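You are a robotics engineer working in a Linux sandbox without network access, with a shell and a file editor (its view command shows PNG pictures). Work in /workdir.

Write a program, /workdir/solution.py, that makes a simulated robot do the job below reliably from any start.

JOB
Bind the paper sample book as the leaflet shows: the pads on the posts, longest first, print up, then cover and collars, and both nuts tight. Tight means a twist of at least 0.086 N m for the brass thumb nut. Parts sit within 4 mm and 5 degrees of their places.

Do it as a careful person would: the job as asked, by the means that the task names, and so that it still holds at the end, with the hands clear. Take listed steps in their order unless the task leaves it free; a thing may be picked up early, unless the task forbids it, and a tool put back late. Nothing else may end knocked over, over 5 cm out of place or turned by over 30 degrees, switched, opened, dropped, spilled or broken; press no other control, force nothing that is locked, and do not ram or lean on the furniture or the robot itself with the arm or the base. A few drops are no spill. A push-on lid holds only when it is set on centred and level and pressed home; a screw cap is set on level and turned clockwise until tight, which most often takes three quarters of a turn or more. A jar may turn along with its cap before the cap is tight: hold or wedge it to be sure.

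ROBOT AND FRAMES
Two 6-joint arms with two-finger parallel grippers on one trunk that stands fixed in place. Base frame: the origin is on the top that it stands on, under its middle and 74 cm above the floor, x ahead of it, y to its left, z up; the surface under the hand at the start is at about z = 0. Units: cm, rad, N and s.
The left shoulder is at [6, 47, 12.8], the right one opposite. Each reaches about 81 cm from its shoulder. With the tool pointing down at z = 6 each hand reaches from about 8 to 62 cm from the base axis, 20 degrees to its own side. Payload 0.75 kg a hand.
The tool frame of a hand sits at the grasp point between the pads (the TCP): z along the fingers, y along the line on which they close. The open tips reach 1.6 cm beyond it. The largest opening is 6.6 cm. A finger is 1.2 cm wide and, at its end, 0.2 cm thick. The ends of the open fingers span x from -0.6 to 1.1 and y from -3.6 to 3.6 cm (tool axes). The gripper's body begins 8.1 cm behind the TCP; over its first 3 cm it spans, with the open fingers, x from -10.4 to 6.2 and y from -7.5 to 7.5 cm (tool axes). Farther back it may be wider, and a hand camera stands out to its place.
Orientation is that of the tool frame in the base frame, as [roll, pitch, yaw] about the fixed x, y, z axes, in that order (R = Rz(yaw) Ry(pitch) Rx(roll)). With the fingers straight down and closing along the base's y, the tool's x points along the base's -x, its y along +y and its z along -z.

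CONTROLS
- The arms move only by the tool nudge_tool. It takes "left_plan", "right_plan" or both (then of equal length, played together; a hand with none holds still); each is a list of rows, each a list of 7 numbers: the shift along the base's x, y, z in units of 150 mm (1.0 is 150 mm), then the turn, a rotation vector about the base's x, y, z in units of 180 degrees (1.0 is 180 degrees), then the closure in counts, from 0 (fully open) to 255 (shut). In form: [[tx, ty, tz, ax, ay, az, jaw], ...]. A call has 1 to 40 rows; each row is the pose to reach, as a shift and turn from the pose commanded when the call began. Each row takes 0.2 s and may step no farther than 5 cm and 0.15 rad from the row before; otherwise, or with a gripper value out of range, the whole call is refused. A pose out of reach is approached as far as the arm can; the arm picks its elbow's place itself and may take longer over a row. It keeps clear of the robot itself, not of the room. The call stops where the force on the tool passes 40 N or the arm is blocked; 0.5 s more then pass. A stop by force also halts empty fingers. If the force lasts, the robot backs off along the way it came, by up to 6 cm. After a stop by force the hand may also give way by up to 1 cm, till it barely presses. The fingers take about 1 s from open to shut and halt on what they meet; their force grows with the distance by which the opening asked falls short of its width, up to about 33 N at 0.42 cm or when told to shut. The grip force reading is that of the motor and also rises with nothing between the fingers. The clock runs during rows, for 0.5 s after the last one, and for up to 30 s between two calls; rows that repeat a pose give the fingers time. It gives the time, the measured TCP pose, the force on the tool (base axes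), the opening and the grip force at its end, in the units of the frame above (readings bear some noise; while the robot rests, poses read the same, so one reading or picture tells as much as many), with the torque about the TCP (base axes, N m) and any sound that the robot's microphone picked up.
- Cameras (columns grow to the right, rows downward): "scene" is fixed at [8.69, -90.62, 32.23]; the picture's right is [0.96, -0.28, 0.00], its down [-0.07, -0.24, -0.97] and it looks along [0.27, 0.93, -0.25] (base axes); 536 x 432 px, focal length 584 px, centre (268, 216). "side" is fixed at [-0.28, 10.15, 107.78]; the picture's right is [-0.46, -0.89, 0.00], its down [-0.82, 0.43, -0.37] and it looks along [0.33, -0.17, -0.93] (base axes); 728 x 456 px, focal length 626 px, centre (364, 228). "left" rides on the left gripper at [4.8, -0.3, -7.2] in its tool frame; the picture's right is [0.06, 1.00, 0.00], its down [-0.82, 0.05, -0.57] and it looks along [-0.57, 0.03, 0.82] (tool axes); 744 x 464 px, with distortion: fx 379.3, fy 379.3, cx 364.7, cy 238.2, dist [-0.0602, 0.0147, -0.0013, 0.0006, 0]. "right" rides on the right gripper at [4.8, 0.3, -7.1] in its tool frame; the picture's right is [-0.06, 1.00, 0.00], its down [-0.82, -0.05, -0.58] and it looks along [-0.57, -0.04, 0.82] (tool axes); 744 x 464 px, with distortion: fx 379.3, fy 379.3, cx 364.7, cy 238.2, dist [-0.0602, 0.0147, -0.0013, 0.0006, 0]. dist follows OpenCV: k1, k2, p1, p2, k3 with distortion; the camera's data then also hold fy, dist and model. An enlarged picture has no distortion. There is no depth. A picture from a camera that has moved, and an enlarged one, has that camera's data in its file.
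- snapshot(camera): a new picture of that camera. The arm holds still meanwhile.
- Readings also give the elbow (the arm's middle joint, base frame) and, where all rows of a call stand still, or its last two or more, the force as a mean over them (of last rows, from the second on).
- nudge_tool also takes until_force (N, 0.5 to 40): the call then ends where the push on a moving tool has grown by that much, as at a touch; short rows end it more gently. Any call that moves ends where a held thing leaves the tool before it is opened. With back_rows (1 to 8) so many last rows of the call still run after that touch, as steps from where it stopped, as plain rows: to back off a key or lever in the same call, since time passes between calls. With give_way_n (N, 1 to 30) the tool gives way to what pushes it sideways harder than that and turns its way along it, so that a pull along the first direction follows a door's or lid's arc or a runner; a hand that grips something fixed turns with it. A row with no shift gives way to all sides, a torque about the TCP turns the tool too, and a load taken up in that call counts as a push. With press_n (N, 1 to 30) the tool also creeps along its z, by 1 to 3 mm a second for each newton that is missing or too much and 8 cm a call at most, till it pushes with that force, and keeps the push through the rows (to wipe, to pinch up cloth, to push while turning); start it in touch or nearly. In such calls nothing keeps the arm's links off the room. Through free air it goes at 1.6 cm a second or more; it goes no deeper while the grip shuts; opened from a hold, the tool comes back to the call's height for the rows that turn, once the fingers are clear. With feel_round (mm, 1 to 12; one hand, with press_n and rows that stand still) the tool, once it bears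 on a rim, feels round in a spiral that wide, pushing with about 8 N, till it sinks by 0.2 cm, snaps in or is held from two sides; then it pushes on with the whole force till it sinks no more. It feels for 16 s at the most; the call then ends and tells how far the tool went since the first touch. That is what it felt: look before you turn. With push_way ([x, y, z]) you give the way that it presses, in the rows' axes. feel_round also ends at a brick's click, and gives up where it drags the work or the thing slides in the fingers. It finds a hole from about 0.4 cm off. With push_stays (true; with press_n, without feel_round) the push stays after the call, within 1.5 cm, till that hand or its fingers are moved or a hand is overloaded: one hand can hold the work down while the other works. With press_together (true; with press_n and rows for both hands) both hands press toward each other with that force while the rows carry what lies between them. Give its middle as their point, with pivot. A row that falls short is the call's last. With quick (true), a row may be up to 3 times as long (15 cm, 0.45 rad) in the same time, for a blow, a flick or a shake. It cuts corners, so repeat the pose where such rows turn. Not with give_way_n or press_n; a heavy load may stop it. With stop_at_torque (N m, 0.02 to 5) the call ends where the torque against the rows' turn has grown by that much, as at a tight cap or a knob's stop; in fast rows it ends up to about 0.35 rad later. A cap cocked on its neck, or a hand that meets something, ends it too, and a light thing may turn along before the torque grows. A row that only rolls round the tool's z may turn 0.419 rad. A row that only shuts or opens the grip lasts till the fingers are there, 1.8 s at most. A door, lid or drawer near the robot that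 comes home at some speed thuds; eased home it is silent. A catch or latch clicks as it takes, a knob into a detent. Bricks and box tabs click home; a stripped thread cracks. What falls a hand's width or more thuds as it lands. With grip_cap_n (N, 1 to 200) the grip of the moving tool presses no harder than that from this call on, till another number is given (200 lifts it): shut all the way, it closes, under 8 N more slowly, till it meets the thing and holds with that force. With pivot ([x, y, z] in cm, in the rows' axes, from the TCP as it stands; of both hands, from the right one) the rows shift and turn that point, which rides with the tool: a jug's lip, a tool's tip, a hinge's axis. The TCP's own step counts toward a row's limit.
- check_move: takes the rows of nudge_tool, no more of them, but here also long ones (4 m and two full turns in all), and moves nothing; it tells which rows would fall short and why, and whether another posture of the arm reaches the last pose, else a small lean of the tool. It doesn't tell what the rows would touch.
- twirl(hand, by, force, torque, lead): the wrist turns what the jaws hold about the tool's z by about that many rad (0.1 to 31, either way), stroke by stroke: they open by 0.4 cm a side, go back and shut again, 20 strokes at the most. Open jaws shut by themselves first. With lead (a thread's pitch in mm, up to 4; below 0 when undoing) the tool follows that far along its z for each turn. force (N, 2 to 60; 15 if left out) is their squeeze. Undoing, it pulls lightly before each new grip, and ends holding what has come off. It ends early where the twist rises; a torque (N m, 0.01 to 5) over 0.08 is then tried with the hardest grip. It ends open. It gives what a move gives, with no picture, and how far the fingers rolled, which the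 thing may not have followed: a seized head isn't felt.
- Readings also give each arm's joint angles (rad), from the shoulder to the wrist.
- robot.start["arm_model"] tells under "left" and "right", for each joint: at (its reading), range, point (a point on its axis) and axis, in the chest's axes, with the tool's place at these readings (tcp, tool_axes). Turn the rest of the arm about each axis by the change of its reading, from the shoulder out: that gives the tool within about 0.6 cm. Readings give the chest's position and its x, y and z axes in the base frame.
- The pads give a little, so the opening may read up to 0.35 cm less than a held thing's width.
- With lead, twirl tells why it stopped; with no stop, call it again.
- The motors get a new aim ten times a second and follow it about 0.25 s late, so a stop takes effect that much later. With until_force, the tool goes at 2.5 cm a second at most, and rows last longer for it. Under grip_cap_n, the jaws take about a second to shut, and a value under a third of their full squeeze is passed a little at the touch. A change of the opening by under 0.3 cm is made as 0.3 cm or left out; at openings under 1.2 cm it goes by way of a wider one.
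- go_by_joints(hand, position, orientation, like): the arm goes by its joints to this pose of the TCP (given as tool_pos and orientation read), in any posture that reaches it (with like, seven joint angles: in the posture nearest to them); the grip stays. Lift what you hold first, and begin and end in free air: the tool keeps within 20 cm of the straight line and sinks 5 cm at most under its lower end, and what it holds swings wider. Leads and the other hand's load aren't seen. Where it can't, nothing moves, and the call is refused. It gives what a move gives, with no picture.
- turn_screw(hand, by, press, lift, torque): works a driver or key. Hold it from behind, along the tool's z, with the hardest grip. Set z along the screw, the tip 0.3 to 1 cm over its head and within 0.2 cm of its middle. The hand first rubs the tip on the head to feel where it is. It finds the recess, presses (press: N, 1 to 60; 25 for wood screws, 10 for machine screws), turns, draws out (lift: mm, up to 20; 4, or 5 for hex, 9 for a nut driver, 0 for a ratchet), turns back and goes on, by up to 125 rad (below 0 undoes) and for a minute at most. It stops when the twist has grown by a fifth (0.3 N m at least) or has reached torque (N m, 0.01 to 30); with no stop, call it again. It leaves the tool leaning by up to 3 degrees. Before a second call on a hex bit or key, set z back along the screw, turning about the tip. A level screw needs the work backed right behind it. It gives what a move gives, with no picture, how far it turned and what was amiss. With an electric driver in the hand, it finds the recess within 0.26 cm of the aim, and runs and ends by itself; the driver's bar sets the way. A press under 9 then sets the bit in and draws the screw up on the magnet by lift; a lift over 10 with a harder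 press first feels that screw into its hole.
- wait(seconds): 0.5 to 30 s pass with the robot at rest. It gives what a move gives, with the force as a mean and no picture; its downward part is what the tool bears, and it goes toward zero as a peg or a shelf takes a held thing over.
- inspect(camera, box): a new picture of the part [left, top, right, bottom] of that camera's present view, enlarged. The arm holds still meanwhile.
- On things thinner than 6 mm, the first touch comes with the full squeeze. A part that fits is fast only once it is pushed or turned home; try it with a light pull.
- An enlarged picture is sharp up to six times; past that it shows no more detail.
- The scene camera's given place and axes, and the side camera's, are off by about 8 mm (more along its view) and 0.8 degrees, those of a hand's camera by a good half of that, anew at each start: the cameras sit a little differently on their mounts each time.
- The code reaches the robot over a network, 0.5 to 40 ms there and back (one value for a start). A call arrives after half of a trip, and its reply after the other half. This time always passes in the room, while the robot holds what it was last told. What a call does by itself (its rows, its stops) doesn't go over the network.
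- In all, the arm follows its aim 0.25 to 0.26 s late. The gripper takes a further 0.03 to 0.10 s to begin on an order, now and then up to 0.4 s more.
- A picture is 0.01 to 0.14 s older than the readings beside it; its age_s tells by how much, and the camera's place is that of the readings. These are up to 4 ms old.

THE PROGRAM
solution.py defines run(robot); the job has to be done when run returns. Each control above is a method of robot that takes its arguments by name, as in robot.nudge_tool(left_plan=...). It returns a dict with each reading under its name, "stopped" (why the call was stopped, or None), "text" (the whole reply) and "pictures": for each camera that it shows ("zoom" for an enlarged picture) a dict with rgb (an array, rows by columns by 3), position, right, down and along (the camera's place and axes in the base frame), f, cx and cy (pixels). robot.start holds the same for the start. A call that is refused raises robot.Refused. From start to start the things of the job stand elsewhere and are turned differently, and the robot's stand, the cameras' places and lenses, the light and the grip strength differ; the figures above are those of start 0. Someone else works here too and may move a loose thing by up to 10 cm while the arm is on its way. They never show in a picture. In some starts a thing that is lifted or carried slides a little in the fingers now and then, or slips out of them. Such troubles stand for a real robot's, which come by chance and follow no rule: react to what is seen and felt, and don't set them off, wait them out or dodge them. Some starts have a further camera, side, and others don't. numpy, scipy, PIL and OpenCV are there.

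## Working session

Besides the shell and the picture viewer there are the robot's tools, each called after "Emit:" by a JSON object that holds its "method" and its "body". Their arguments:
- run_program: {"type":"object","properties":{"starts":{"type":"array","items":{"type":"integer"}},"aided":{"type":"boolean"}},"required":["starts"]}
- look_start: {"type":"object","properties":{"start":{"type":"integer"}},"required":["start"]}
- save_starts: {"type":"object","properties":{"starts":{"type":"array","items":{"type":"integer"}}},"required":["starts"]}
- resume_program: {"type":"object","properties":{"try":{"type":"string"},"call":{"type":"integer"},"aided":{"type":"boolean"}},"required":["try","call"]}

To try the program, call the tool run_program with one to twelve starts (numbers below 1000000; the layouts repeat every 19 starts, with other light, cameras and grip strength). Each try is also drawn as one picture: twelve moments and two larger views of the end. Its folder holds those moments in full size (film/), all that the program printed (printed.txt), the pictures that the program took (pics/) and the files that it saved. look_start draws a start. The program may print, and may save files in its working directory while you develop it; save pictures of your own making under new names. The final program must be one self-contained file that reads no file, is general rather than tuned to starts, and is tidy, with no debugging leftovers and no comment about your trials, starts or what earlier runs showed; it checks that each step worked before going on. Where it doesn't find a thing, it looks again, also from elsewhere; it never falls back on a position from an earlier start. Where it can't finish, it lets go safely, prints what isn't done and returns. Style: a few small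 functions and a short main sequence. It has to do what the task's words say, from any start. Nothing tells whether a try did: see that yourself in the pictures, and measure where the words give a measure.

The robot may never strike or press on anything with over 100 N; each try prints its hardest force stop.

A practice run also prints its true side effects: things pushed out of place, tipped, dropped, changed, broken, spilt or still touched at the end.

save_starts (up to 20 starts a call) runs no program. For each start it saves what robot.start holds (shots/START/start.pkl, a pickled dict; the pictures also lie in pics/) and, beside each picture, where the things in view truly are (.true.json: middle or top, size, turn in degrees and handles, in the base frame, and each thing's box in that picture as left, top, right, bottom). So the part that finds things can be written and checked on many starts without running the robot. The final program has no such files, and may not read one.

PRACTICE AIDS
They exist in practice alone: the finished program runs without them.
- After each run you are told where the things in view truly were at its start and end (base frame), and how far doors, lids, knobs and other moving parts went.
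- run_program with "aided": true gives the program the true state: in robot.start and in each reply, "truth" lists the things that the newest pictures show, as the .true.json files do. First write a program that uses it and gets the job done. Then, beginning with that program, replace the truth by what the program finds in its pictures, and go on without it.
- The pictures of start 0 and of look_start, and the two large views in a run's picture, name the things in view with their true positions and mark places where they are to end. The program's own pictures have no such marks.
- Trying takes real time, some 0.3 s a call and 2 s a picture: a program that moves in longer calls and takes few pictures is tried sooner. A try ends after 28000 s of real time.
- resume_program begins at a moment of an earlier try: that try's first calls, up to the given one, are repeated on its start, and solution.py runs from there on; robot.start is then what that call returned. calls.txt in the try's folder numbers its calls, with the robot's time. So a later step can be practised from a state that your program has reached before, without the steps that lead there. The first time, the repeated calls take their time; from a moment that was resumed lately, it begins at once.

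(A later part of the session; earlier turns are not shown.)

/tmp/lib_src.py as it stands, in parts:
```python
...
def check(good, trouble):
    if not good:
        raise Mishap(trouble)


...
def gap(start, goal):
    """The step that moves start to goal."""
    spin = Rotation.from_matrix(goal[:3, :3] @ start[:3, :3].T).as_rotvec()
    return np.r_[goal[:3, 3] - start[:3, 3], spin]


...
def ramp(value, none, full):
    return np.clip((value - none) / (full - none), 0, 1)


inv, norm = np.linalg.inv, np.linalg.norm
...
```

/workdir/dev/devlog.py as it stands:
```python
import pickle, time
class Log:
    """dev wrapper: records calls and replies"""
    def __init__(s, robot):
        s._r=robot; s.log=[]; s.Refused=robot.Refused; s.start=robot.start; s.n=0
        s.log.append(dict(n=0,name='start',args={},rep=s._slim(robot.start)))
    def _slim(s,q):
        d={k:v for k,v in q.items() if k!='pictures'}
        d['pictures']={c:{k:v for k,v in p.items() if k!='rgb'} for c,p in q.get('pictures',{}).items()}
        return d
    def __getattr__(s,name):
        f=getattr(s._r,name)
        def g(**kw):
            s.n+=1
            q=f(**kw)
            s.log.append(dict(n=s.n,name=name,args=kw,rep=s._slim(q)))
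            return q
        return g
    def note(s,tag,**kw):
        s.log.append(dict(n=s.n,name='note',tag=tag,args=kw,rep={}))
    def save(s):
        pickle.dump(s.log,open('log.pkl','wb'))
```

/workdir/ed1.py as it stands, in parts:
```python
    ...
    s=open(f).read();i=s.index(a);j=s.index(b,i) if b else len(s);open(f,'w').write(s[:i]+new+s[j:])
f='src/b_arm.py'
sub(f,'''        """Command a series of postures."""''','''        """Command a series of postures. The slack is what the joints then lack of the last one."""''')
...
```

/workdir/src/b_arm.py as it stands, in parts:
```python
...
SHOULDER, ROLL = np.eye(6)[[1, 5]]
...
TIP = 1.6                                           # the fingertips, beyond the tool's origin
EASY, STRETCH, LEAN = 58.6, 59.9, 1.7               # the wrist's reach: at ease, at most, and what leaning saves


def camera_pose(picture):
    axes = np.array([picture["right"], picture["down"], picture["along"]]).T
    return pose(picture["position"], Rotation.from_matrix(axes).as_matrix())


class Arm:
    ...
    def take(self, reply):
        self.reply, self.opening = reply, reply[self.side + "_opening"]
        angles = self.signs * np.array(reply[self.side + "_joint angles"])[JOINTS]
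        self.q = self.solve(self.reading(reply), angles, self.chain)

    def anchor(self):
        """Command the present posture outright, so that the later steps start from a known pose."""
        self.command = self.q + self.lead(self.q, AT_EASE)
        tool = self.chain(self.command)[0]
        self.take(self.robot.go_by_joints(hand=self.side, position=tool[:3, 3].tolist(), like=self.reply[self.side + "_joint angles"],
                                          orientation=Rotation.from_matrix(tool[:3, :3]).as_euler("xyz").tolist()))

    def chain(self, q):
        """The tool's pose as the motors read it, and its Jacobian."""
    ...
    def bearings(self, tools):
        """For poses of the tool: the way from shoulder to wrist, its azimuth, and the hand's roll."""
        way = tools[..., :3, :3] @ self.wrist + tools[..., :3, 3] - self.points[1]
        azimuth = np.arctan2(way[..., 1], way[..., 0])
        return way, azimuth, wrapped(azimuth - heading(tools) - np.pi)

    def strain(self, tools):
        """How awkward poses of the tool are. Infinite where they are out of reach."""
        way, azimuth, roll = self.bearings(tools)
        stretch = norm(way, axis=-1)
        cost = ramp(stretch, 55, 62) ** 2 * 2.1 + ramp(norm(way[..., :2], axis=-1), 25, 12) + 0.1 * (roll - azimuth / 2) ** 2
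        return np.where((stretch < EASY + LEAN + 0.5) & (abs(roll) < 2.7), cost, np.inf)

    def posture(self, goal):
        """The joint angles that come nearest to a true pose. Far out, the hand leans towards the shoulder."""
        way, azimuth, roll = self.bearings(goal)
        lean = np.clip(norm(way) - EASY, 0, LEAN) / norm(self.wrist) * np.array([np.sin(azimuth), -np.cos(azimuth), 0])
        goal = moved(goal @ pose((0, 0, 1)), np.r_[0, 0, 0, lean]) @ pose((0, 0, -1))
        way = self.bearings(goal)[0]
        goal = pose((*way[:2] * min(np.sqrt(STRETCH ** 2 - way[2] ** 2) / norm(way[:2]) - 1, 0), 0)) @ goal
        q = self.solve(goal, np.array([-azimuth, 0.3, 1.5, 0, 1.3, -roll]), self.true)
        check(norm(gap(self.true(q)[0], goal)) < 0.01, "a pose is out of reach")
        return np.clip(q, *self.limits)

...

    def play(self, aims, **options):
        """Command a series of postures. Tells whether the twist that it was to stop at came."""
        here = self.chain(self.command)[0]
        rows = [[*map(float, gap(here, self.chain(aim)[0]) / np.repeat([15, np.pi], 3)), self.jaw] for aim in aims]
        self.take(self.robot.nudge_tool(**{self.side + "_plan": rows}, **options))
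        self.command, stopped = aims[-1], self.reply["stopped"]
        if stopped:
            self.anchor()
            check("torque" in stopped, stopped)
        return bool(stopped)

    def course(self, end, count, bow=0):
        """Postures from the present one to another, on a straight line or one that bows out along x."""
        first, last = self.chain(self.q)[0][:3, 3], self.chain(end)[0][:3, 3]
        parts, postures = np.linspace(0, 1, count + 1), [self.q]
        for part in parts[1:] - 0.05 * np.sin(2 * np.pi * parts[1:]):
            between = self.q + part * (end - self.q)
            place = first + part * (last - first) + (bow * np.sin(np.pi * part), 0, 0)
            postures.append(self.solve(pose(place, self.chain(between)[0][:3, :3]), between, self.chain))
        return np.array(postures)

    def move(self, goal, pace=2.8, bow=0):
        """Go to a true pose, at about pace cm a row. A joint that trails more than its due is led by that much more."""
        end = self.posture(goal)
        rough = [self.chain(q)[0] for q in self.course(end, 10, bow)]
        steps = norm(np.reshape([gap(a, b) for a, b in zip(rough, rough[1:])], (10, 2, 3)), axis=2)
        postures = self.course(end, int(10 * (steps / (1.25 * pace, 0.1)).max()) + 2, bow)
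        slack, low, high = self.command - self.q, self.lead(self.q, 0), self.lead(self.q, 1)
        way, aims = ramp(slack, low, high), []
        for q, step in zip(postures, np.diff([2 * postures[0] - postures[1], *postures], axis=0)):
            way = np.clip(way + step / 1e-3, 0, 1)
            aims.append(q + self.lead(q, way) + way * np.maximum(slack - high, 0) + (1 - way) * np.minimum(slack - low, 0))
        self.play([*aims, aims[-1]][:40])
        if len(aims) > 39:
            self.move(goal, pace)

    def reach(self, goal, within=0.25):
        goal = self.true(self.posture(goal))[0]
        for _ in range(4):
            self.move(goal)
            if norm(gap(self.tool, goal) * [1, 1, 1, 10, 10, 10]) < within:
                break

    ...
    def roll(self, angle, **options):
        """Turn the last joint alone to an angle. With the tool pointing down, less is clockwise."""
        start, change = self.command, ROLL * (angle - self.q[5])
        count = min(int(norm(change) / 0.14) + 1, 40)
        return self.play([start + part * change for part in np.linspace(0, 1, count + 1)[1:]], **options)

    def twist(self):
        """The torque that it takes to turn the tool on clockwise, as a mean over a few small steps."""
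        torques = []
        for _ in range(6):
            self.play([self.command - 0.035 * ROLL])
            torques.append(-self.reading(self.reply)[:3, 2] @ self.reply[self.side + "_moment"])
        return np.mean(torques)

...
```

```bash
cd /workdir && cat > ed2.py <<'E'
from dev.sub import sub
def between(f,a,b,new):
    s=open(f).read();i=s.index(a);j=s.index(b,i) if b else len(s);open(f,'w').write(s[:i]+new+s[j:])
f='src/b_arm.py'
between(f,'    def strain(self','    def posture(self','''    def strain(self, tools):
        """How awkward poses of the tool are: far out, close in, with a straight or a twisted wrist, or out of reach."""
        way, azimuth, roll = self.bearings(tools)
        stretch = norm(way, axis=-1)
        slope = np.arcsin(way[..., 2] / stretch) - np.arccos(np.minimum(stretch / SPAN, 1))
        forearm = np.stack([np.cos(slope) * np.cos(azimuth), np.cos(slope) * np.sin(azimuth), np.sin(slope)], -1)
        cost = (2.1 * ramp(stretch, 55, 62) ** 2 + ramp(norm(way[..., :2], axis=-1), 25, 12)
                + 5 * ramp((forearm * tools[..., :3, 2]).sum(-1), 0.88, 1) + 0.1 * (roll - azimuth / 2) ** 2)
        return np.where((stretch < EASY + LEAN + 0.5) & (abs(roll) < 2.7), cost, np.inf)

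''')
sub(f,"np.sqrt(STRETCH ** 2","np.sqrt((SPAN - 0.7) ** 2")
between(f,"EASY, STRETCH, LEAN","\n\n\ndef camera_pose","EASY, SPAN, LEAN = 58.6, 60.6, 1.7                  # shoulder to wrist: at ease, at most, and what leaning saves")
between(f,'    def play(self','    def course(self','''    def play(self, aims, **options):
        """Command a series of postures, in rows of a size that the robot takes. Tells whether a twist stopped it."""
        series = [self.command]
        for aim in aims:
            step = gap(self.chain(series[-1])[0], self.chain(aim)[0])
            size = max(norm(step[:3]) / 4.5, norm(step[3:]) / 0.14, abs(aim - series[-1]).max() / 0.14)
            series += list(np.linspace(series[-1], aim, int(size) + 2)[1:])
        for first in range(0, len(series) - 1, 40):
            here, *poses = (self.chain(aim)[0] for aim in series[first:first + 41])
            rows = [[*map(float, gap(here, there) / np.repeat([15, np.pi], 3)), self.jaw] for there in poses]
            self.take(self.robot.nudge_tool(**{self.side + "_plan": rows}, **options))
            self.command, stopped = series[first + len(rows)], self.reply["stopped"]
            if stopped:
                self.anchor()
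                check("torque" in stopped, stopped)
                return True
        return False

''')
sub(f,'''        way, aims = ramp(slack, low, high), []
''','''        way, excess, aims = ramp(slack, low, high), np.clip(slack - np.clip(slack, low, high), -0.03, 0.03), []
''')
sub(f,"way * np.maximum(slack - high, 0) + (1 - way) * np.minimum(slack - low, 0))","excess * np.where(excess > 0, way, 1 - way))")
sub(f,'''        self.play([*aims, aims[-1]][:40])
        if len(aims) > 39:
            self.move(goal, pace)
''','''        self.play([*aims, aims[-1]])
''')
between(f,'        start, change = self.command, ROLL','\n    def twist','''        return self.play([self.command + ROLL * (angle - self.q[5])], **options)
''')
E
python ed2.py; sed -n 95,215p src/b_arm.py; grep -n "PRINT\|examine none" -B4 runs/032_start110/trace.txt runs/032_start96/trace.txt runs/032_start105/trace.txt runs/032_start107/trace.txt | grep -v "bound\|twist\|roll\|grip" | cut -c8-150 | sed 's/  */ /g'
```

```text
    def tool(self):
        return self.true(self.q)[0]

    def bearings(self, tools):
        """For poses of the tool: the way from shoulder to wrist, its azimuth, and the hand's roll."""
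        way = tools[..., :3, :3] @ self.wrist + tools[..., :3, 3] - self.points[1]
        azimuth = np.arctan2(way[..., 1], way[..., 0])
        return way, azimuth, wrapped(azimuth - heading(tools) - np.pi)

    def strain(self, tools):
        """How awkward poses of the tool are: far out, close in, with a straight or a twisted wrist, or out of reach."""
        way, azimuth, roll = self.bearings(tools)
        stretch = norm(way, axis=-1)
        slope = np.arcsin(way[..., 2] / stretch) - np.arccos(np.minimum(stretch / SPAN, 1))
        forearm = np.stack([np.cos(slope) * np.cos(azimuth), np.cos(slope) * np.sin(azimuth), np.sin(slope)], -1)
        cost = (2.1 * ramp(stretch, 55, 62) ** 2 + ramp(norm(way[..., :2], axis=-1), 25, 12)
                + 5 * ramp((forearm * tools[..., :3, 2]).sum(-1), 0.88, 1) + 0.1 * (roll - azimuth / 2) ** 2)
        return np.where((stretch < EASY + LEAN + 0.5) & (abs(roll) < 2.7), cost, np.inf)

    def posture(self, goal):
        """The joint angles that come nearest to a true pose. Far out, the hand leans towards the shoulder."""
        way, azimuth, roll = self.bearings(goal)
        lean = np.clip(norm(way) - EASY, 0, LEAN) / norm(self.wrist) * np.array([np.sin(azimuth), -np.cos(azimuth), 0])
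        goal = moved(goal @ pose((0, 0, 1)), np.r_[0, 0, 0, lean]) @ pose((0, 0, -1))
        way = self.bearings(goal)[0]
        goal = pose((*way[:2] * min(np.sqrt((SPAN - 0.7) ** 2 - way[2] ** 2) / norm(way[:2]) - 1, 0), 0)) @ goal
        q = self.solve(goal, np.array([-azimuth, 0.3, 1.5, 0, 1.3, -roll]), self.true)
        check(norm(gap(self.true(q)[0], goal)) < 0.01, "a pose is out of reach")
        return np.clip(q, *self.limits)

    def lead(self, q, way):
        """By how much friction makes joints lack their command: way is 0 going back, 1 going forth, else at rest."""
        return way * FORTH + (1 - way) * (BACK + DROOP * abs(self.chain(q)[1][2]) / 50)

    def play(self, aims, **options):
        """Command a series of postures, in rows of a size that the robot takes. Tells whether a twist stopped it."""
        series = [self.command]
        for aim in aims:
            step = gap(self.chain(series[-1])[0], self.chain(aim)[0])
            size = max(norm(step[:3]) / 4.5, norm(step[3:]) / 0.14, abs(aim - series[-1]).max() / 0.14)
            series += list(np.linspace(series[-1], aim, int(size) + 2)[1:])
        for first in range(0, len(series) - 1, 40):
            here, *poses = (self.chain(aim)[0] for aim in series[first:first + 41])
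            rows = [[*map(float, gap(here, there) / np.repeat([15, np.pi], 3)), self.jaw] for there in poses]
            self.take(self.robot.nudge_tool(**{self.side + "_plan": rows}, **options))
            self.command, stopped = series[first + len(rows)], self.reply["stopped"]
            if stopped:
                self.anchor()
                check("torque" in stopped, stopped)
                return True
        return False

    def course(self, end, count, bow=0):
        """Postures from the present one to another, on a straight line or one that bows out along x."""
        first, last = self.chain(self.q)[0][:3, 3], self.chain(end)[0][:3, 3]
        parts, postures = np.linspace(0, 1, count + 1), [self.q]
        for part in parts[1:] - 0.05 * np.sin(2 * np.pi * parts[1:]):
            between = self.q + part * (end - self.q)
            place = first + part * (last - first) + (bow * np.sin(np.pi * part), 0, 0)
            postures.append(self.solve(pose(place, self.chain(between)[0][:3, :3]), between, self.chain))
        return np.array(postures)

    def move(self, goal, pace=2.8, bow=0):
        """Go to a true pose, at about pace cm a row. A joint that trails more than its due is led by that much more."""
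        end = self.posture(goal)
        rough = [self.chain(q)[0] for q in self.course(end, 10, bow)]
        steps = norm(np.reshape([gap(a, b) for a, b in zip(rough, rough[1:])], (10, 2, 3)), axis=2)
        postures = self.course(end, int(10 * (steps / (1.25 * pace, 0.1)).max()) + 2, bow)
        slack, low, high = self.command - self.q, self.lead(self.q, 0), self.lead(self.q, 1)
        way, excess, aims = ramp(slack, low, high), np.clip(slack - np.clip(slack, low, high), -0.03, 0.03), []
        for q, step in zip(postures, np.diff([2 * postures[0] - postures[1], *postures], axis=0)):
            way = np.clip(way + step / 1e-3, 0, 1)
            aims.append(q + self.lead(q, way) + excess * np.where(excess > 0, way, 1 - way))
        self.play([*aims, aims[-1]])

    def reach(self, goal, within=0.25):
        goal = self.true(self.posture(goal))[0]
        for _ in range(4):
            self.move(goal)
            if norm(gap(self.tool, goal) * [1, 1, 1, 10, 10, 10]) < within:
                break

    def press(self, goal):
        """Go gently down to a pose, or until the hand rests on something."""
        for _ in range(4):
            height = self.tool[2, 3]
            self.move(goal, 0.7)
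            if not goal[2, 3] + 0.08 < self.tool[2, 3] < height - 0.05:
                break

    def lower(self, goal):
        self.reach(raised(goal, 1.6))
        self.press(goal)

    def grip(self, jaw, relax=True):
        """Set the jaws, as a rule with the joints' push taken off."""
        rest = self.q + self.lead(self.q, AT_EASE) if relax else self.command
        self.jaw = jaw
        self.play([rest + (self.command - rest) * part for part in (0.4, 0, 0, 0, 0, 0)])

    def hover(self, goal, height):
        """Take the posture for a pose, but with the tool lifted above it by the shoulder."""
        q = self.posture(goal)
        self.move(self.true(q + SHOULDER * height / self.true(q)[1][2, 1])[0], 1)

    def sink(self, frame, height):
        """Lower a frame on the tool to a height by the shoulder alone, which leaves the wrist's aim as it is."""
        for _ in range(4):
            depth = (self.tool @ frame)[2, 3] - height
            if depth > 0.15:
                start = self.command + SHOULDER * np.maximum(self.q + FORTH - self.command, 0)
                angle = -min(0.6 * depth + 0.1, 0.7) / self.true(self.q)[1][2, 1]
                self.play([start + SHOULDER * part * angle for part in np.linspace(0, 1, 5)])

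    def settle(self, frame, goal):
        """Bring a frame on the tool over a goal with the wrist's joints, shaken free of their friction."""
        for _ in range(10):
            tool, joints = self.true(self.q)
            miss = gap(tool @ frame, goal)[[0, 1, 5]]
            if norm(miss * (1, 1, 1.8)) < 0.04:
                break
2_start110/trace.txt-152-[305] examine0 ok 1.00 [ 0.7 -1.4 0.6] [-0. -0. 0.] at [ 54.07 -36.14 0.36]
2_start110/trace.txt-153-[305] PLAN collar right from [ 54.1 -36.1 0.4] 0.0 tilt 12.0 to [40.8 -1.4 7.2] 15.0 True
2_start110/trace.txt-154-[310] fit ok 1.00 [-0.9 0.9 0.2] [-0. 0. -0.] at [ 53.98 -36.06 0.38]
2_start110/trace.txt-155-[312] fit BAD 0.00 [-3.5 -3.5 0. ] [0. 0. 0.] at [ 53.63 -36.41 0.38]
2_start110/trace.txt:156:[312] PRINT collar: it is not where it was seen


2_start96/trace.txt-168-[359] examine0 ok 1.00 [ 0.2 -0.8 -0.2] [ 0. -0. 0.] at [35.02 -6.33 0.28]
2_start96/trace.txt-169-[359] PLAN collar left from [35. -6.3 0.3] -60.0 tilt 12.0 to [41. 12.4 7.2] 1.0 True
2_start96/trace.txt-170-[364] fit ok 1.00 [-0.1 1.2 -0.2] [0. 0. 0.] at [35. -6.21 0.26]
2_start96/trace.txt-171-[366] fit BAD 0.00 [-3.5 -3.5 0. ] [-0. 0. 0.] at [34.65 -6.56 0.26]
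2_start96/trace.txt:172:[366] PRINT collar: it is not where it was seen


2_start105/trace.txt-93-[218] fit ok 1.00 [0.7 0.3 0.4] [0. 0.1 0. ] at [ 34.23 -38.78 1.96]
2_start105/trace.txt-94-[221] press [0.1 0.1 1.2] [ 0.1 -0.2 -0.1] [-3.0, 0.3, 20.6]
2_start105/trace.txt-96-[224] held ok 0.99 [ 0.5 -0.4 0.3] [ 0. 0.2 -0.5] at [ 34.16 -38.81 5.91]
2_start105/trace.txt:97:[227] PRINT orange pad: stopped in row 7 (right hand): the held thing left the tool; the commanded pose is now the meas

2_start105/trace.txt-266-[600] examine0 ok 1.00 [-0.3 -1.1 -2.2] [-0. 0. -0.] at [ 50.22 -10.61 0.38]
2_start105/trace.txt-267-[600] PLAN nut right from [ 50.2 -10.6 0.4] 165.0 tilt 0.0 to [40.4 -3.3 8.1] -1.0 True
2_start105/trace.txt-268-[604] fit ok 0.77 [0.1 1.4 0.4] [-0. 0. 0.] at [ 50.23 -10.47 0.43]
2_start105/trace.txt-269-[606] fit BAD 0.00 [-3.5 -3.5 0. ] [0. 0. 0.] at [ 49.88 -10.82 0.43]
2_start105/trace.txt:270:[606] PRINT nut: it is not where it was seen


2_start107/trace.txt-166-[378] examine0 ok 1.00 [-0. -0.2 -0.6] [ 0. -0. 0.] at [ 49.25 -29.77 0.24]
2_start107/trace.txt-167-[378] PLAN collar right from [ 49.2 -29.8 0.2] 15.0 tilt 24.0 to [40.6 8.4 7.2] 30.0 True
2_start107/trace.txt-168-[381] fit ok 1.00 [0.1 0.2 1. ] [-0. 0. -0.] at [ 49.26 -29.74 0.34]
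2_start107/trace.txt-169-[383] fit BAD 0.00 [-3.5 -3.5 0. ] [0. 0. 0.] at [ 48.91 -30.09 0.34]
2_start107/trace.txt:170:[383] PRINT collar: it is not where it was seen

2_start107/trace.txt-263-[583] STATE 583
2_start107/trace.txt:264:[586] examine none
2_start107/trace.txt:265:[586] PRINT nut: it is not where it was seen
```

```bash
cd /workdir; ls; wc -l src/*.py; cat mk.sh
```

```text
an1.py
an10.py
an11.py
an12.py
an13.py
an14.py
an15.py
an16.py
an17.py
an18.py
an2.py
an20.py
an21.py
an22.py
an23.py
an24.py
an25.py
an26.py
an27.py
an28.py
an29.py
an3.py
an30.py
an31.py
an32.py
an33.py
an34.py
an35.py
an36.py
an37.py
an38.py
an39.py
an4.py
an40.py
an41.py
an42.py
an43.py
an44.py
an45.py
an46.py
an47.py
an5.py
an50.py
an51.py
an52.py
an6.py
an7.py
an8.py
an9.py
cal.pkl
dev
ed1.py
ed2.py
fit5.pkl
lay1.py
lay2.py
lay3.py
mk.sh
mont.py
obs.pkl
pics
res.sh
runs
shots
solution.py
src
src_v1
src_v2
src_v3
src_v4
src_v5
st40_collars.pkl
st40_nut.pkl
st40_sheets.pkl
st40_tight.pkl
start0
tab.py
tab2.py
v.png
v1.png
   80 src/a_base.py
  240 src/b_arm.py
  180 src/c_view.py
  137 src/d_things.py
  138 src/e_survey.py
  173 src/f_parts.py
   88 src/g_plan.py
  188 src/h_handle.py
  101 src/i_main.py
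 1325 total
#!/bin/bash
cd /workdir; cat src/*.py dev/devlog.py dev/trace.py "$@" > solution.py; python -m pyflakes solution.py 2>/dev/null | head; python -c "import solution"
```

```bash
cd /workdir; cat src/a_base.py src/b_arm.py
```

```text
"""Bind the paper sample book: pads, cover, collars and nuts go onto the two posts.

Lengths are in cm. A pose is a 4 x 4 matrix in the base frame. A pad's frame lies on its top
face, midway between its holes, with x towards the near end of the holes' edge.
"""
from math import dist

import cv2
import numpy as np
from scipy.spatial.transform import Rotation


class Mishap(Exception):
    """A step did not come off."""


def check(good, trouble):
    if not good:
        raise Mishap(trouble)


# ---------------------------------------------------------------- poses

def turn(vector):
    return cv2.Rodrigues(np.array(vector, float))[0]


def pose(position=(0, 0, 0), axes=np.eye(3)):
    result = np.eye(4)
    result[:3, :3], result[:3, 3] = axes, position
    return result


def level(x, y, z, yaw=0.0):
    return pose((x, y, z), turn((0, 0, yaw)))


def pointing(tilt=0.0):
    """A tool that points down, closes along y and has its tips swung towards x by tilt."""
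    return pose(axes=turn((0, np.pi - tilt, 0)))


def moved(start, step):
    """The pose after a shift and a turn, both in base axes."""
    return pose(start[:3, 3] + step[:3], turn(step[3:]) @ start[:3, :3])


def raised(start, height):
    return pose((0, 0, height)) @ start


def gap(start, goal):
    """The step that moves start to goal."""
    spin = Rotation.from_matrix(goal[:3, :3] @ start[:3, :3].T).as_rotvec()
    return np.r_[goal[:3, 3] - start[:3, 3], spin]


def apply(frame, points):
    return np.asarray(points, float) @ frame[:3, :3].T + frame[:3, 3]


def spread(frames, points):
    """As apply, for an array of frames."""
    return points @ np.swapaxes(frames[..., :3, :3], -1, -2) + frames[..., None, :3, 3]


def heading(frame):
    return np.arctan2(frame[..., 1, 0], frame[..., 0, 0])


def wrapped(angle):
    return (angle + np.pi) % (2 * np.pi) - np.pi


def ramp(value, none, full):
    return np.clip((value - none) / (full - none), 0, 1)


inv, norm = np.linalg.inv, np.linalg.norm


# ---------------------------------------------------------------- arms

JOINTS = [0, 1, 3, 4, 5, 6]
MIRRORED = [1, 0, 0, 1, 0, 1]                       # joints that count the other way on the right arm
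SHOULDER, ROLL = np.eye(6)[[1, 5]]
FORTH = np.array([3, -2, 3, 2, 3, 2]) * 1e-3        # how far a joint's command leads it as its angle grows,
BACK = np.array([3, 3, 3, 2, 6, 2]) * -1e-3         # and as it shrinks,
DROOP = np.array([0, 41, 16, 0, 0, 0]) * -1e-3      # with this much more for lifting the hand at 50 cm
AT_EASE = np.array([0.5, 0.65, 0.45, 0.5, 0.5, 0.5])
SHAKE = np.array([0, 0, 0, 18, 18, 10]) * 1e-3
OPEN, SHUT = 0, 255
TIP = 1.6                                           # the fingertips, beyond the tool's origin
EASY, SPAN, LEAN = 58.6, 60.6, 1.7                  # shoulder to wrist: at ease, at most, and what leaning saves


def camera_pose(picture):
    axes = np.array([picture["right"], picture["down"], picture["along"]]).T
    return pose(picture["position"], Rotation.from_matrix(axes).as_matrix())


class Arm:
    """One arm: its kinematics, the errors of its readings, and moves that allow for friction."""

    def __init__(self, robot, side):
        self.robot, self.side = robot, side
        start = robot.start
        model = start["arm_model"][side]
        chest = pose(start["chest position"], np.array(start["chest axes"]).T)
        self.points = apply(chest, model["point"])[JOINTS]
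        self.signs = np.where(MIRRORED, np.sign(self.points[0, 1]), 1)
        self.rest = self.signs * np.array(model["at"])[JOINTS]
        self.limits = (np.array(model["range"])[JOINTS] + (0.03, -0.03)).T
        self.axes = np.array(model["axis"])[JOINTS] @ chest[:3, :3].T
        self.axes *= (self.signs / norm(self.axes, axis=1))[:, None]
        self.home = self.reading(start)
        self.wrist = apply(inv(self.home), self.points[4])
        self.sample = start["pictures"][side]
        self.mount = inv(self.home) @ camera_pose(self.sample)
        self.errors = np.zeros(11)
        self.lens = np.eye(4)
        self.jaw, self.held = OPEN, None
        self.table = self.board = None
        self.take(start)
        self.command = self.q

    def reading(self, reply):
        axes = Rotation.from_euler("xyz", reply[self.side + "_orientation"]).as_matrix()
        return pose(reply[self.side + "_tool_pos"], axes)

    def take(self, reply):
        self.reply, self.opening = reply, reply[self.side + "_opening"]
        angles = self.signs * np.array(reply[self.side + "_joint angles"])[JOINTS]
        self.q = self.solve(self.reading(reply), angles, self.chain)

    def anchor(self):
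        """Command the present posture outright, so that the later steps start from a known pose."""
        self.command = self.q + self.lead(self.q, AT_EASE)
        tool = self.chain(self.command)[0]
        self.take(self.robot.go_by_joints(hand=self.side, position=tool[:3, 3].tolist(), like=self.reply[self.side + "_joint angles"],
                                          orientation=Rotation.from_matrix(tool[:3, :3]).as_euler("xyz").tolist()))

    def chain(self, q):
        """The tool's pose as the motors read it, and its Jacobian."""
        frame, axes, points = np.eye(4), [], []
        for axis, point, angle in zip(self.axes, self.points, q - self.rest):
            axes.append(frame[:3, :3] @ axis)
            points.append(apply(frame, point))
            spin = turn(axis * angle)
            frame = frame @ pose(point - spin @ point, spin)
        frame = frame @ self.home
        return frame, np.hstack([np.cross(axes, frame[:3, 3] - points), axes]).T

    def true(self, q):
        """As chain, with the joints' offsets and the sag of shoulder and elbow."""
        sag = np.zeros(6)
        sag[1:3] = self.errors[6:8] * self.chain(q)[1][2, 1:3] / 50
        return self.chain(q + self.errors[:6] + sag)

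    def solve(self, goal, guess, model):
        """The joint angles for a pose, or the guess if there are none."""
        q = guess
        for _ in range(30):
            frame, jacobian = model(q)
            step = np.linalg.lstsq(jacobian, gap(frame, goal), rcond=None)[0]
            q = q + step / max(1, 2 * norm(step))
            if norm(step) < 1e-5:
                return q
        return guess

    def camera(self, tool):
        return tool @ pose((0, 0, TIP), turn(self.errors[8:])) @ pose((0, 0, -TIP)) @ self.lens @ self.mount

    @property
    def tool(self):
        return self.true(self.q)[0]

    def bearings(self, tools):
        """For poses of the tool: the way from shoulder to wrist, its azimuth, and the hand's roll."""
        way = tools[..., :3, :3] @ self.wrist + tools[..., :3, 3] - self.points[1]
        azimuth = np.arctan2(way[..., 1], way[..., 0])
        return way, azimuth, wrapped(azimuth - heading(tools) - np.pi)

    def strain(self, tools):
        """How awkward poses of the tool are: far out, close in, with a straight or a twisted wrist, or out of reach."""
        way, azimuth, roll = self.bearings(tools)
        stretch = norm(way, axis=-1)
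        slope = np.arcsin(way[..., 2] / stretch) - np.arccos(np.minimum(stretch / SPAN, 1))
        forearm = np.stack([np.cos(slope) * np.cos(azimuth), np.cos(slope) * np.sin(azimuth), np.sin(slope)], -1)
        cost = (2.1 * ramp(stretch, 55, 62) ** 2 + ramp(norm(way[..., :2], axis=-1), 25, 12)
                + 5 * ramp((forearm * tools[..., :3, 2]).sum(-1), 0.88, 1) + 0.1 * (roll - azimuth / 2) ** 2)
        return np.where((stretch < EASY + LEAN + 0.5) & (abs(roll) < 2.7), cost, np.inf)

    def posture(self, goal):
        """The joint angles that come nearest to a true pose. Far out, the hand leans towards the shoulder."""
        way, azimuth, roll = self.bearings(goal)
        lean = np.clip(norm(way) - EASY, 0, LEAN) / norm(self.wrist) * np.array([np.sin(azimuth), -np.cos(azimuth), 0])
        goal = moved(goal @ pose((0, 0, 1)), np.r_[0, 0, 0, lean]) @ pose((0, 0, -1))
        way = self.bearings(goal)[0]
        goal = pose((*way[:2] * min(np.sqrt((SPAN - 0.7) ** 2 - way[2] ** 2) / norm(way[:2]) - 1, 0), 0)) @ goal
        q = self.solve(goal, np.array([-azimuth, 0.3, 1.5, 0, 1.3, -roll]), self.true)
        check(norm(gap(self.true(q)[0], goal)) < 0.01, "a pose is out of reach")
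        return np.clip(q, *self.limits)

    def lead(self, q, way):
        """By how much friction makes joints lack their command: way is 0 going back, 1 going forth, else at rest."""
        return way * FORTH + (1 - way) * (BACK + DROOP * abs(self.chain(q)[1][2]) / 50)

    def play(self, aims, **options):
        """Command a series of postures, in rows of a size that the robot takes. Tells whether a twist stopped it."""
        series = [self.command]
        for aim in aims:
            step = gap(self.chain(series[-1])[0], self.chain(aim)[0])
            size = max(norm(step[:3]) / 4.5, norm(step[3:]) / 0.14, abs(aim - series[-1]).max() / 0.14)
            series += list(np.linspace(series[-1], aim, int(size) + 2)[1:])
        for first in range(0, len(series) - 1, 40):
            here, *poses = (self.chain(aim)[0] for aim in series[first:first + 41])
            rows = [[*map(float, gap(here, there) / np.repeat([15, np.pi], 3)), self.jaw] for there in poses]
            self.take(self.robot.nudge_tool(**{self.side + "_plan": rows}, **options))
            self.command, stopped = series[first + len(rows)], self.reply["stopped"]
            if stopped:
                self.anchor()
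                check("torque" in stopped, stopped)
                return True
        return False

    def course(self, end, count, bow=0):
        """Postures from the present one to another, on a straight line or one that bows out along x."""
        first, last = self.chain(self.q)[0][:3, 3], self.chain(end)[0][:3, 3]
        parts, postures = np.linspace(0, 1, count + 1), [self.q]
        for part in parts[1:] - 0.05 * np.sin(2 * np.pi * parts[1:]):
            between = self.q + part * (end - self.q)
            place = first + part * (last - first) + (bow * np.sin(np.pi * part), 0, 0)
            postures.append(self.solve(pose(place, self.chain(between)[0][:3, :3]), between, self.chain))
        return np.array(postures)

    def move(self, goal, pace=2.8, bow=0):
        """Go to a true pose, at about pace cm a row. A joint that trails more than its due is led by that much more."""
        end = self.posture(goal)
        rough = [self.chain(q)[0] for q in self.course(end, 10, bow)]
        steps = norm(np.reshape([gap(a, b) for a, b in zip(rough, rough[1:])], (10, 2, 3)), axis=2)
        postures = self.course(end, int(10 * (steps / (1.25 * pace, 0.1)).max()) + 2, bow)
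        slack, low, high = self.command - self.q, self.lead(self.q, 0), self.lead(self.q, 1)
        way, excess, aims = ramp(slack, low, high), np.clip(slack - np.clip(slack, low, high), -0.03, 0.03), []
        for q, step in zip(postures, np.diff([2 * postures[0] - postures[1], *postures], axis=0)):
            way = np.clip(way + step / 1e-3, 0, 1)
            aims.append(q + self.lead(q, way) + excess * np.where(excess > 0, way, 1 - way))
        self.play([*aims, aims[-1]])

    def reach(self, goal, within=0.25):
        goal = self.true(self.posture(goal))[0]
        for _ in range(4):
            self.move(goal)
            if norm(gap(self.tool, goal) * [1, 1, 1, 10, 10, 10]) < within:
                break

    def press(self, goal):
        """Go gently down to a pose, or until the hand rests on something."""
        for _ in range(4):
            height = self.tool[2, 3]
            self.move(goal, 0.7)
            if not goal[2, 3] + 0.08 < self.tool[2, 3] < height - 0.05:
                break

    def lower(self, goal):
        self.reach(raised(goal, 1.6))
        self.press(goal)

    def grip(self, jaw, relax=True):
        """Set the jaws, as a rule with the joints' push taken off."""
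        rest = self.q + self.lead(self.q, AT_EASE) if relax else self.command
        self.jaw = jaw
        self.play([rest + (self.command - rest) * part for part in (0.4, 0, 0, 0, 0, 0)])

    def hover(self, goal, height):
        """Take the posture for a pose, but with the tool lifted above it by the shoulder."""
        q = self.posture(goal)
        self.move(self.true(q + SHOULDER * height / self.true(q)[1][2, 1])[0], 1)

    def sink(self, frame, height):
        """Lower a frame on the tool to a height by the shoulder alone, which leaves the wrist's aim as it is."""
        for _ in range(4):
            depth = (self.tool @ frame)[2, 3] - height
            if depth > 0.15:
                start = self.command + SHOULDER * np.maximum(self.q + FORTH - self.command, 0)
                angle = -min(0.6 * depth + 0.1, 0.7) / self.true(self.q)[1][2, 1]
                self.play([start + SHOULDER * part * angle for part in np.linspace(0, 1, 5)])

    def settle(self, frame, goal):
        """Bring a frame on the tool over a goal with the wrist's joints, shaken free of their friction."""
        for _ in range(10):
            tool, joints = self.true(self.q)
            miss = gap(tool @ frame, goal)[[0, 1, 5]]
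            if norm(miss * (1, 1, 1.8)) < 0.04:
                break
            joints[:3] += np.cross(joints[3:].T, tool[:3, :3] @ frame[:3, 3]).T
            aim = self.command + np.r_[0, 0, 0, np.linalg.solve(joints[[0, 1, 5], 3:], miss)]
            self.play([aim + part * SHAKE for part in (1, -0.75, 0.55, -0.4, 0.25, -0.1, 0)])

    def roll(self, angle, **options):
        """Turn the last joint alone to an angle. With the tool pointing down, less is clockwise."""
        return self.play([self.command + ROLL * (angle - self.q[5])], **options)

    def twist(self):
        """The torque that it takes to turn the tool on clockwise, as a mean over a few small steps."""
        torques = []
        for _ in range(6):
            self.play([self.command - 0.035 * ROLL])
            torques.append(-self.reading(self.reply)[:3, 2] @ self.reply[self.side + "_moment"])
        return np.mean(torques)

    def look(self, point=None, zoom=1):
        """A picture from the hand's camera, enlarged round a point."""
        if zoom == 1:
            return View(self, self.robot.snapshot(camera=self.side)["pictures"][self.side])
        size, local = np.array(self.sample["rgb"].shape[1::-1]), apply(inv(self.camera(self.tool)), point)
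        middle = local[:2] / local[2] * self.sample["f"] + (self.sample["cx"], self.sample["cy"])
        corner = np.clip(middle - size / zoom / 2, 0, size - size / zoom)
        part = [int(edge) for edge in np.r_[corner, corner + size / zoom]]
        return View(self, self.robot.inspect(camera=self.side, box=part)["pictures"]["zoom"])
```

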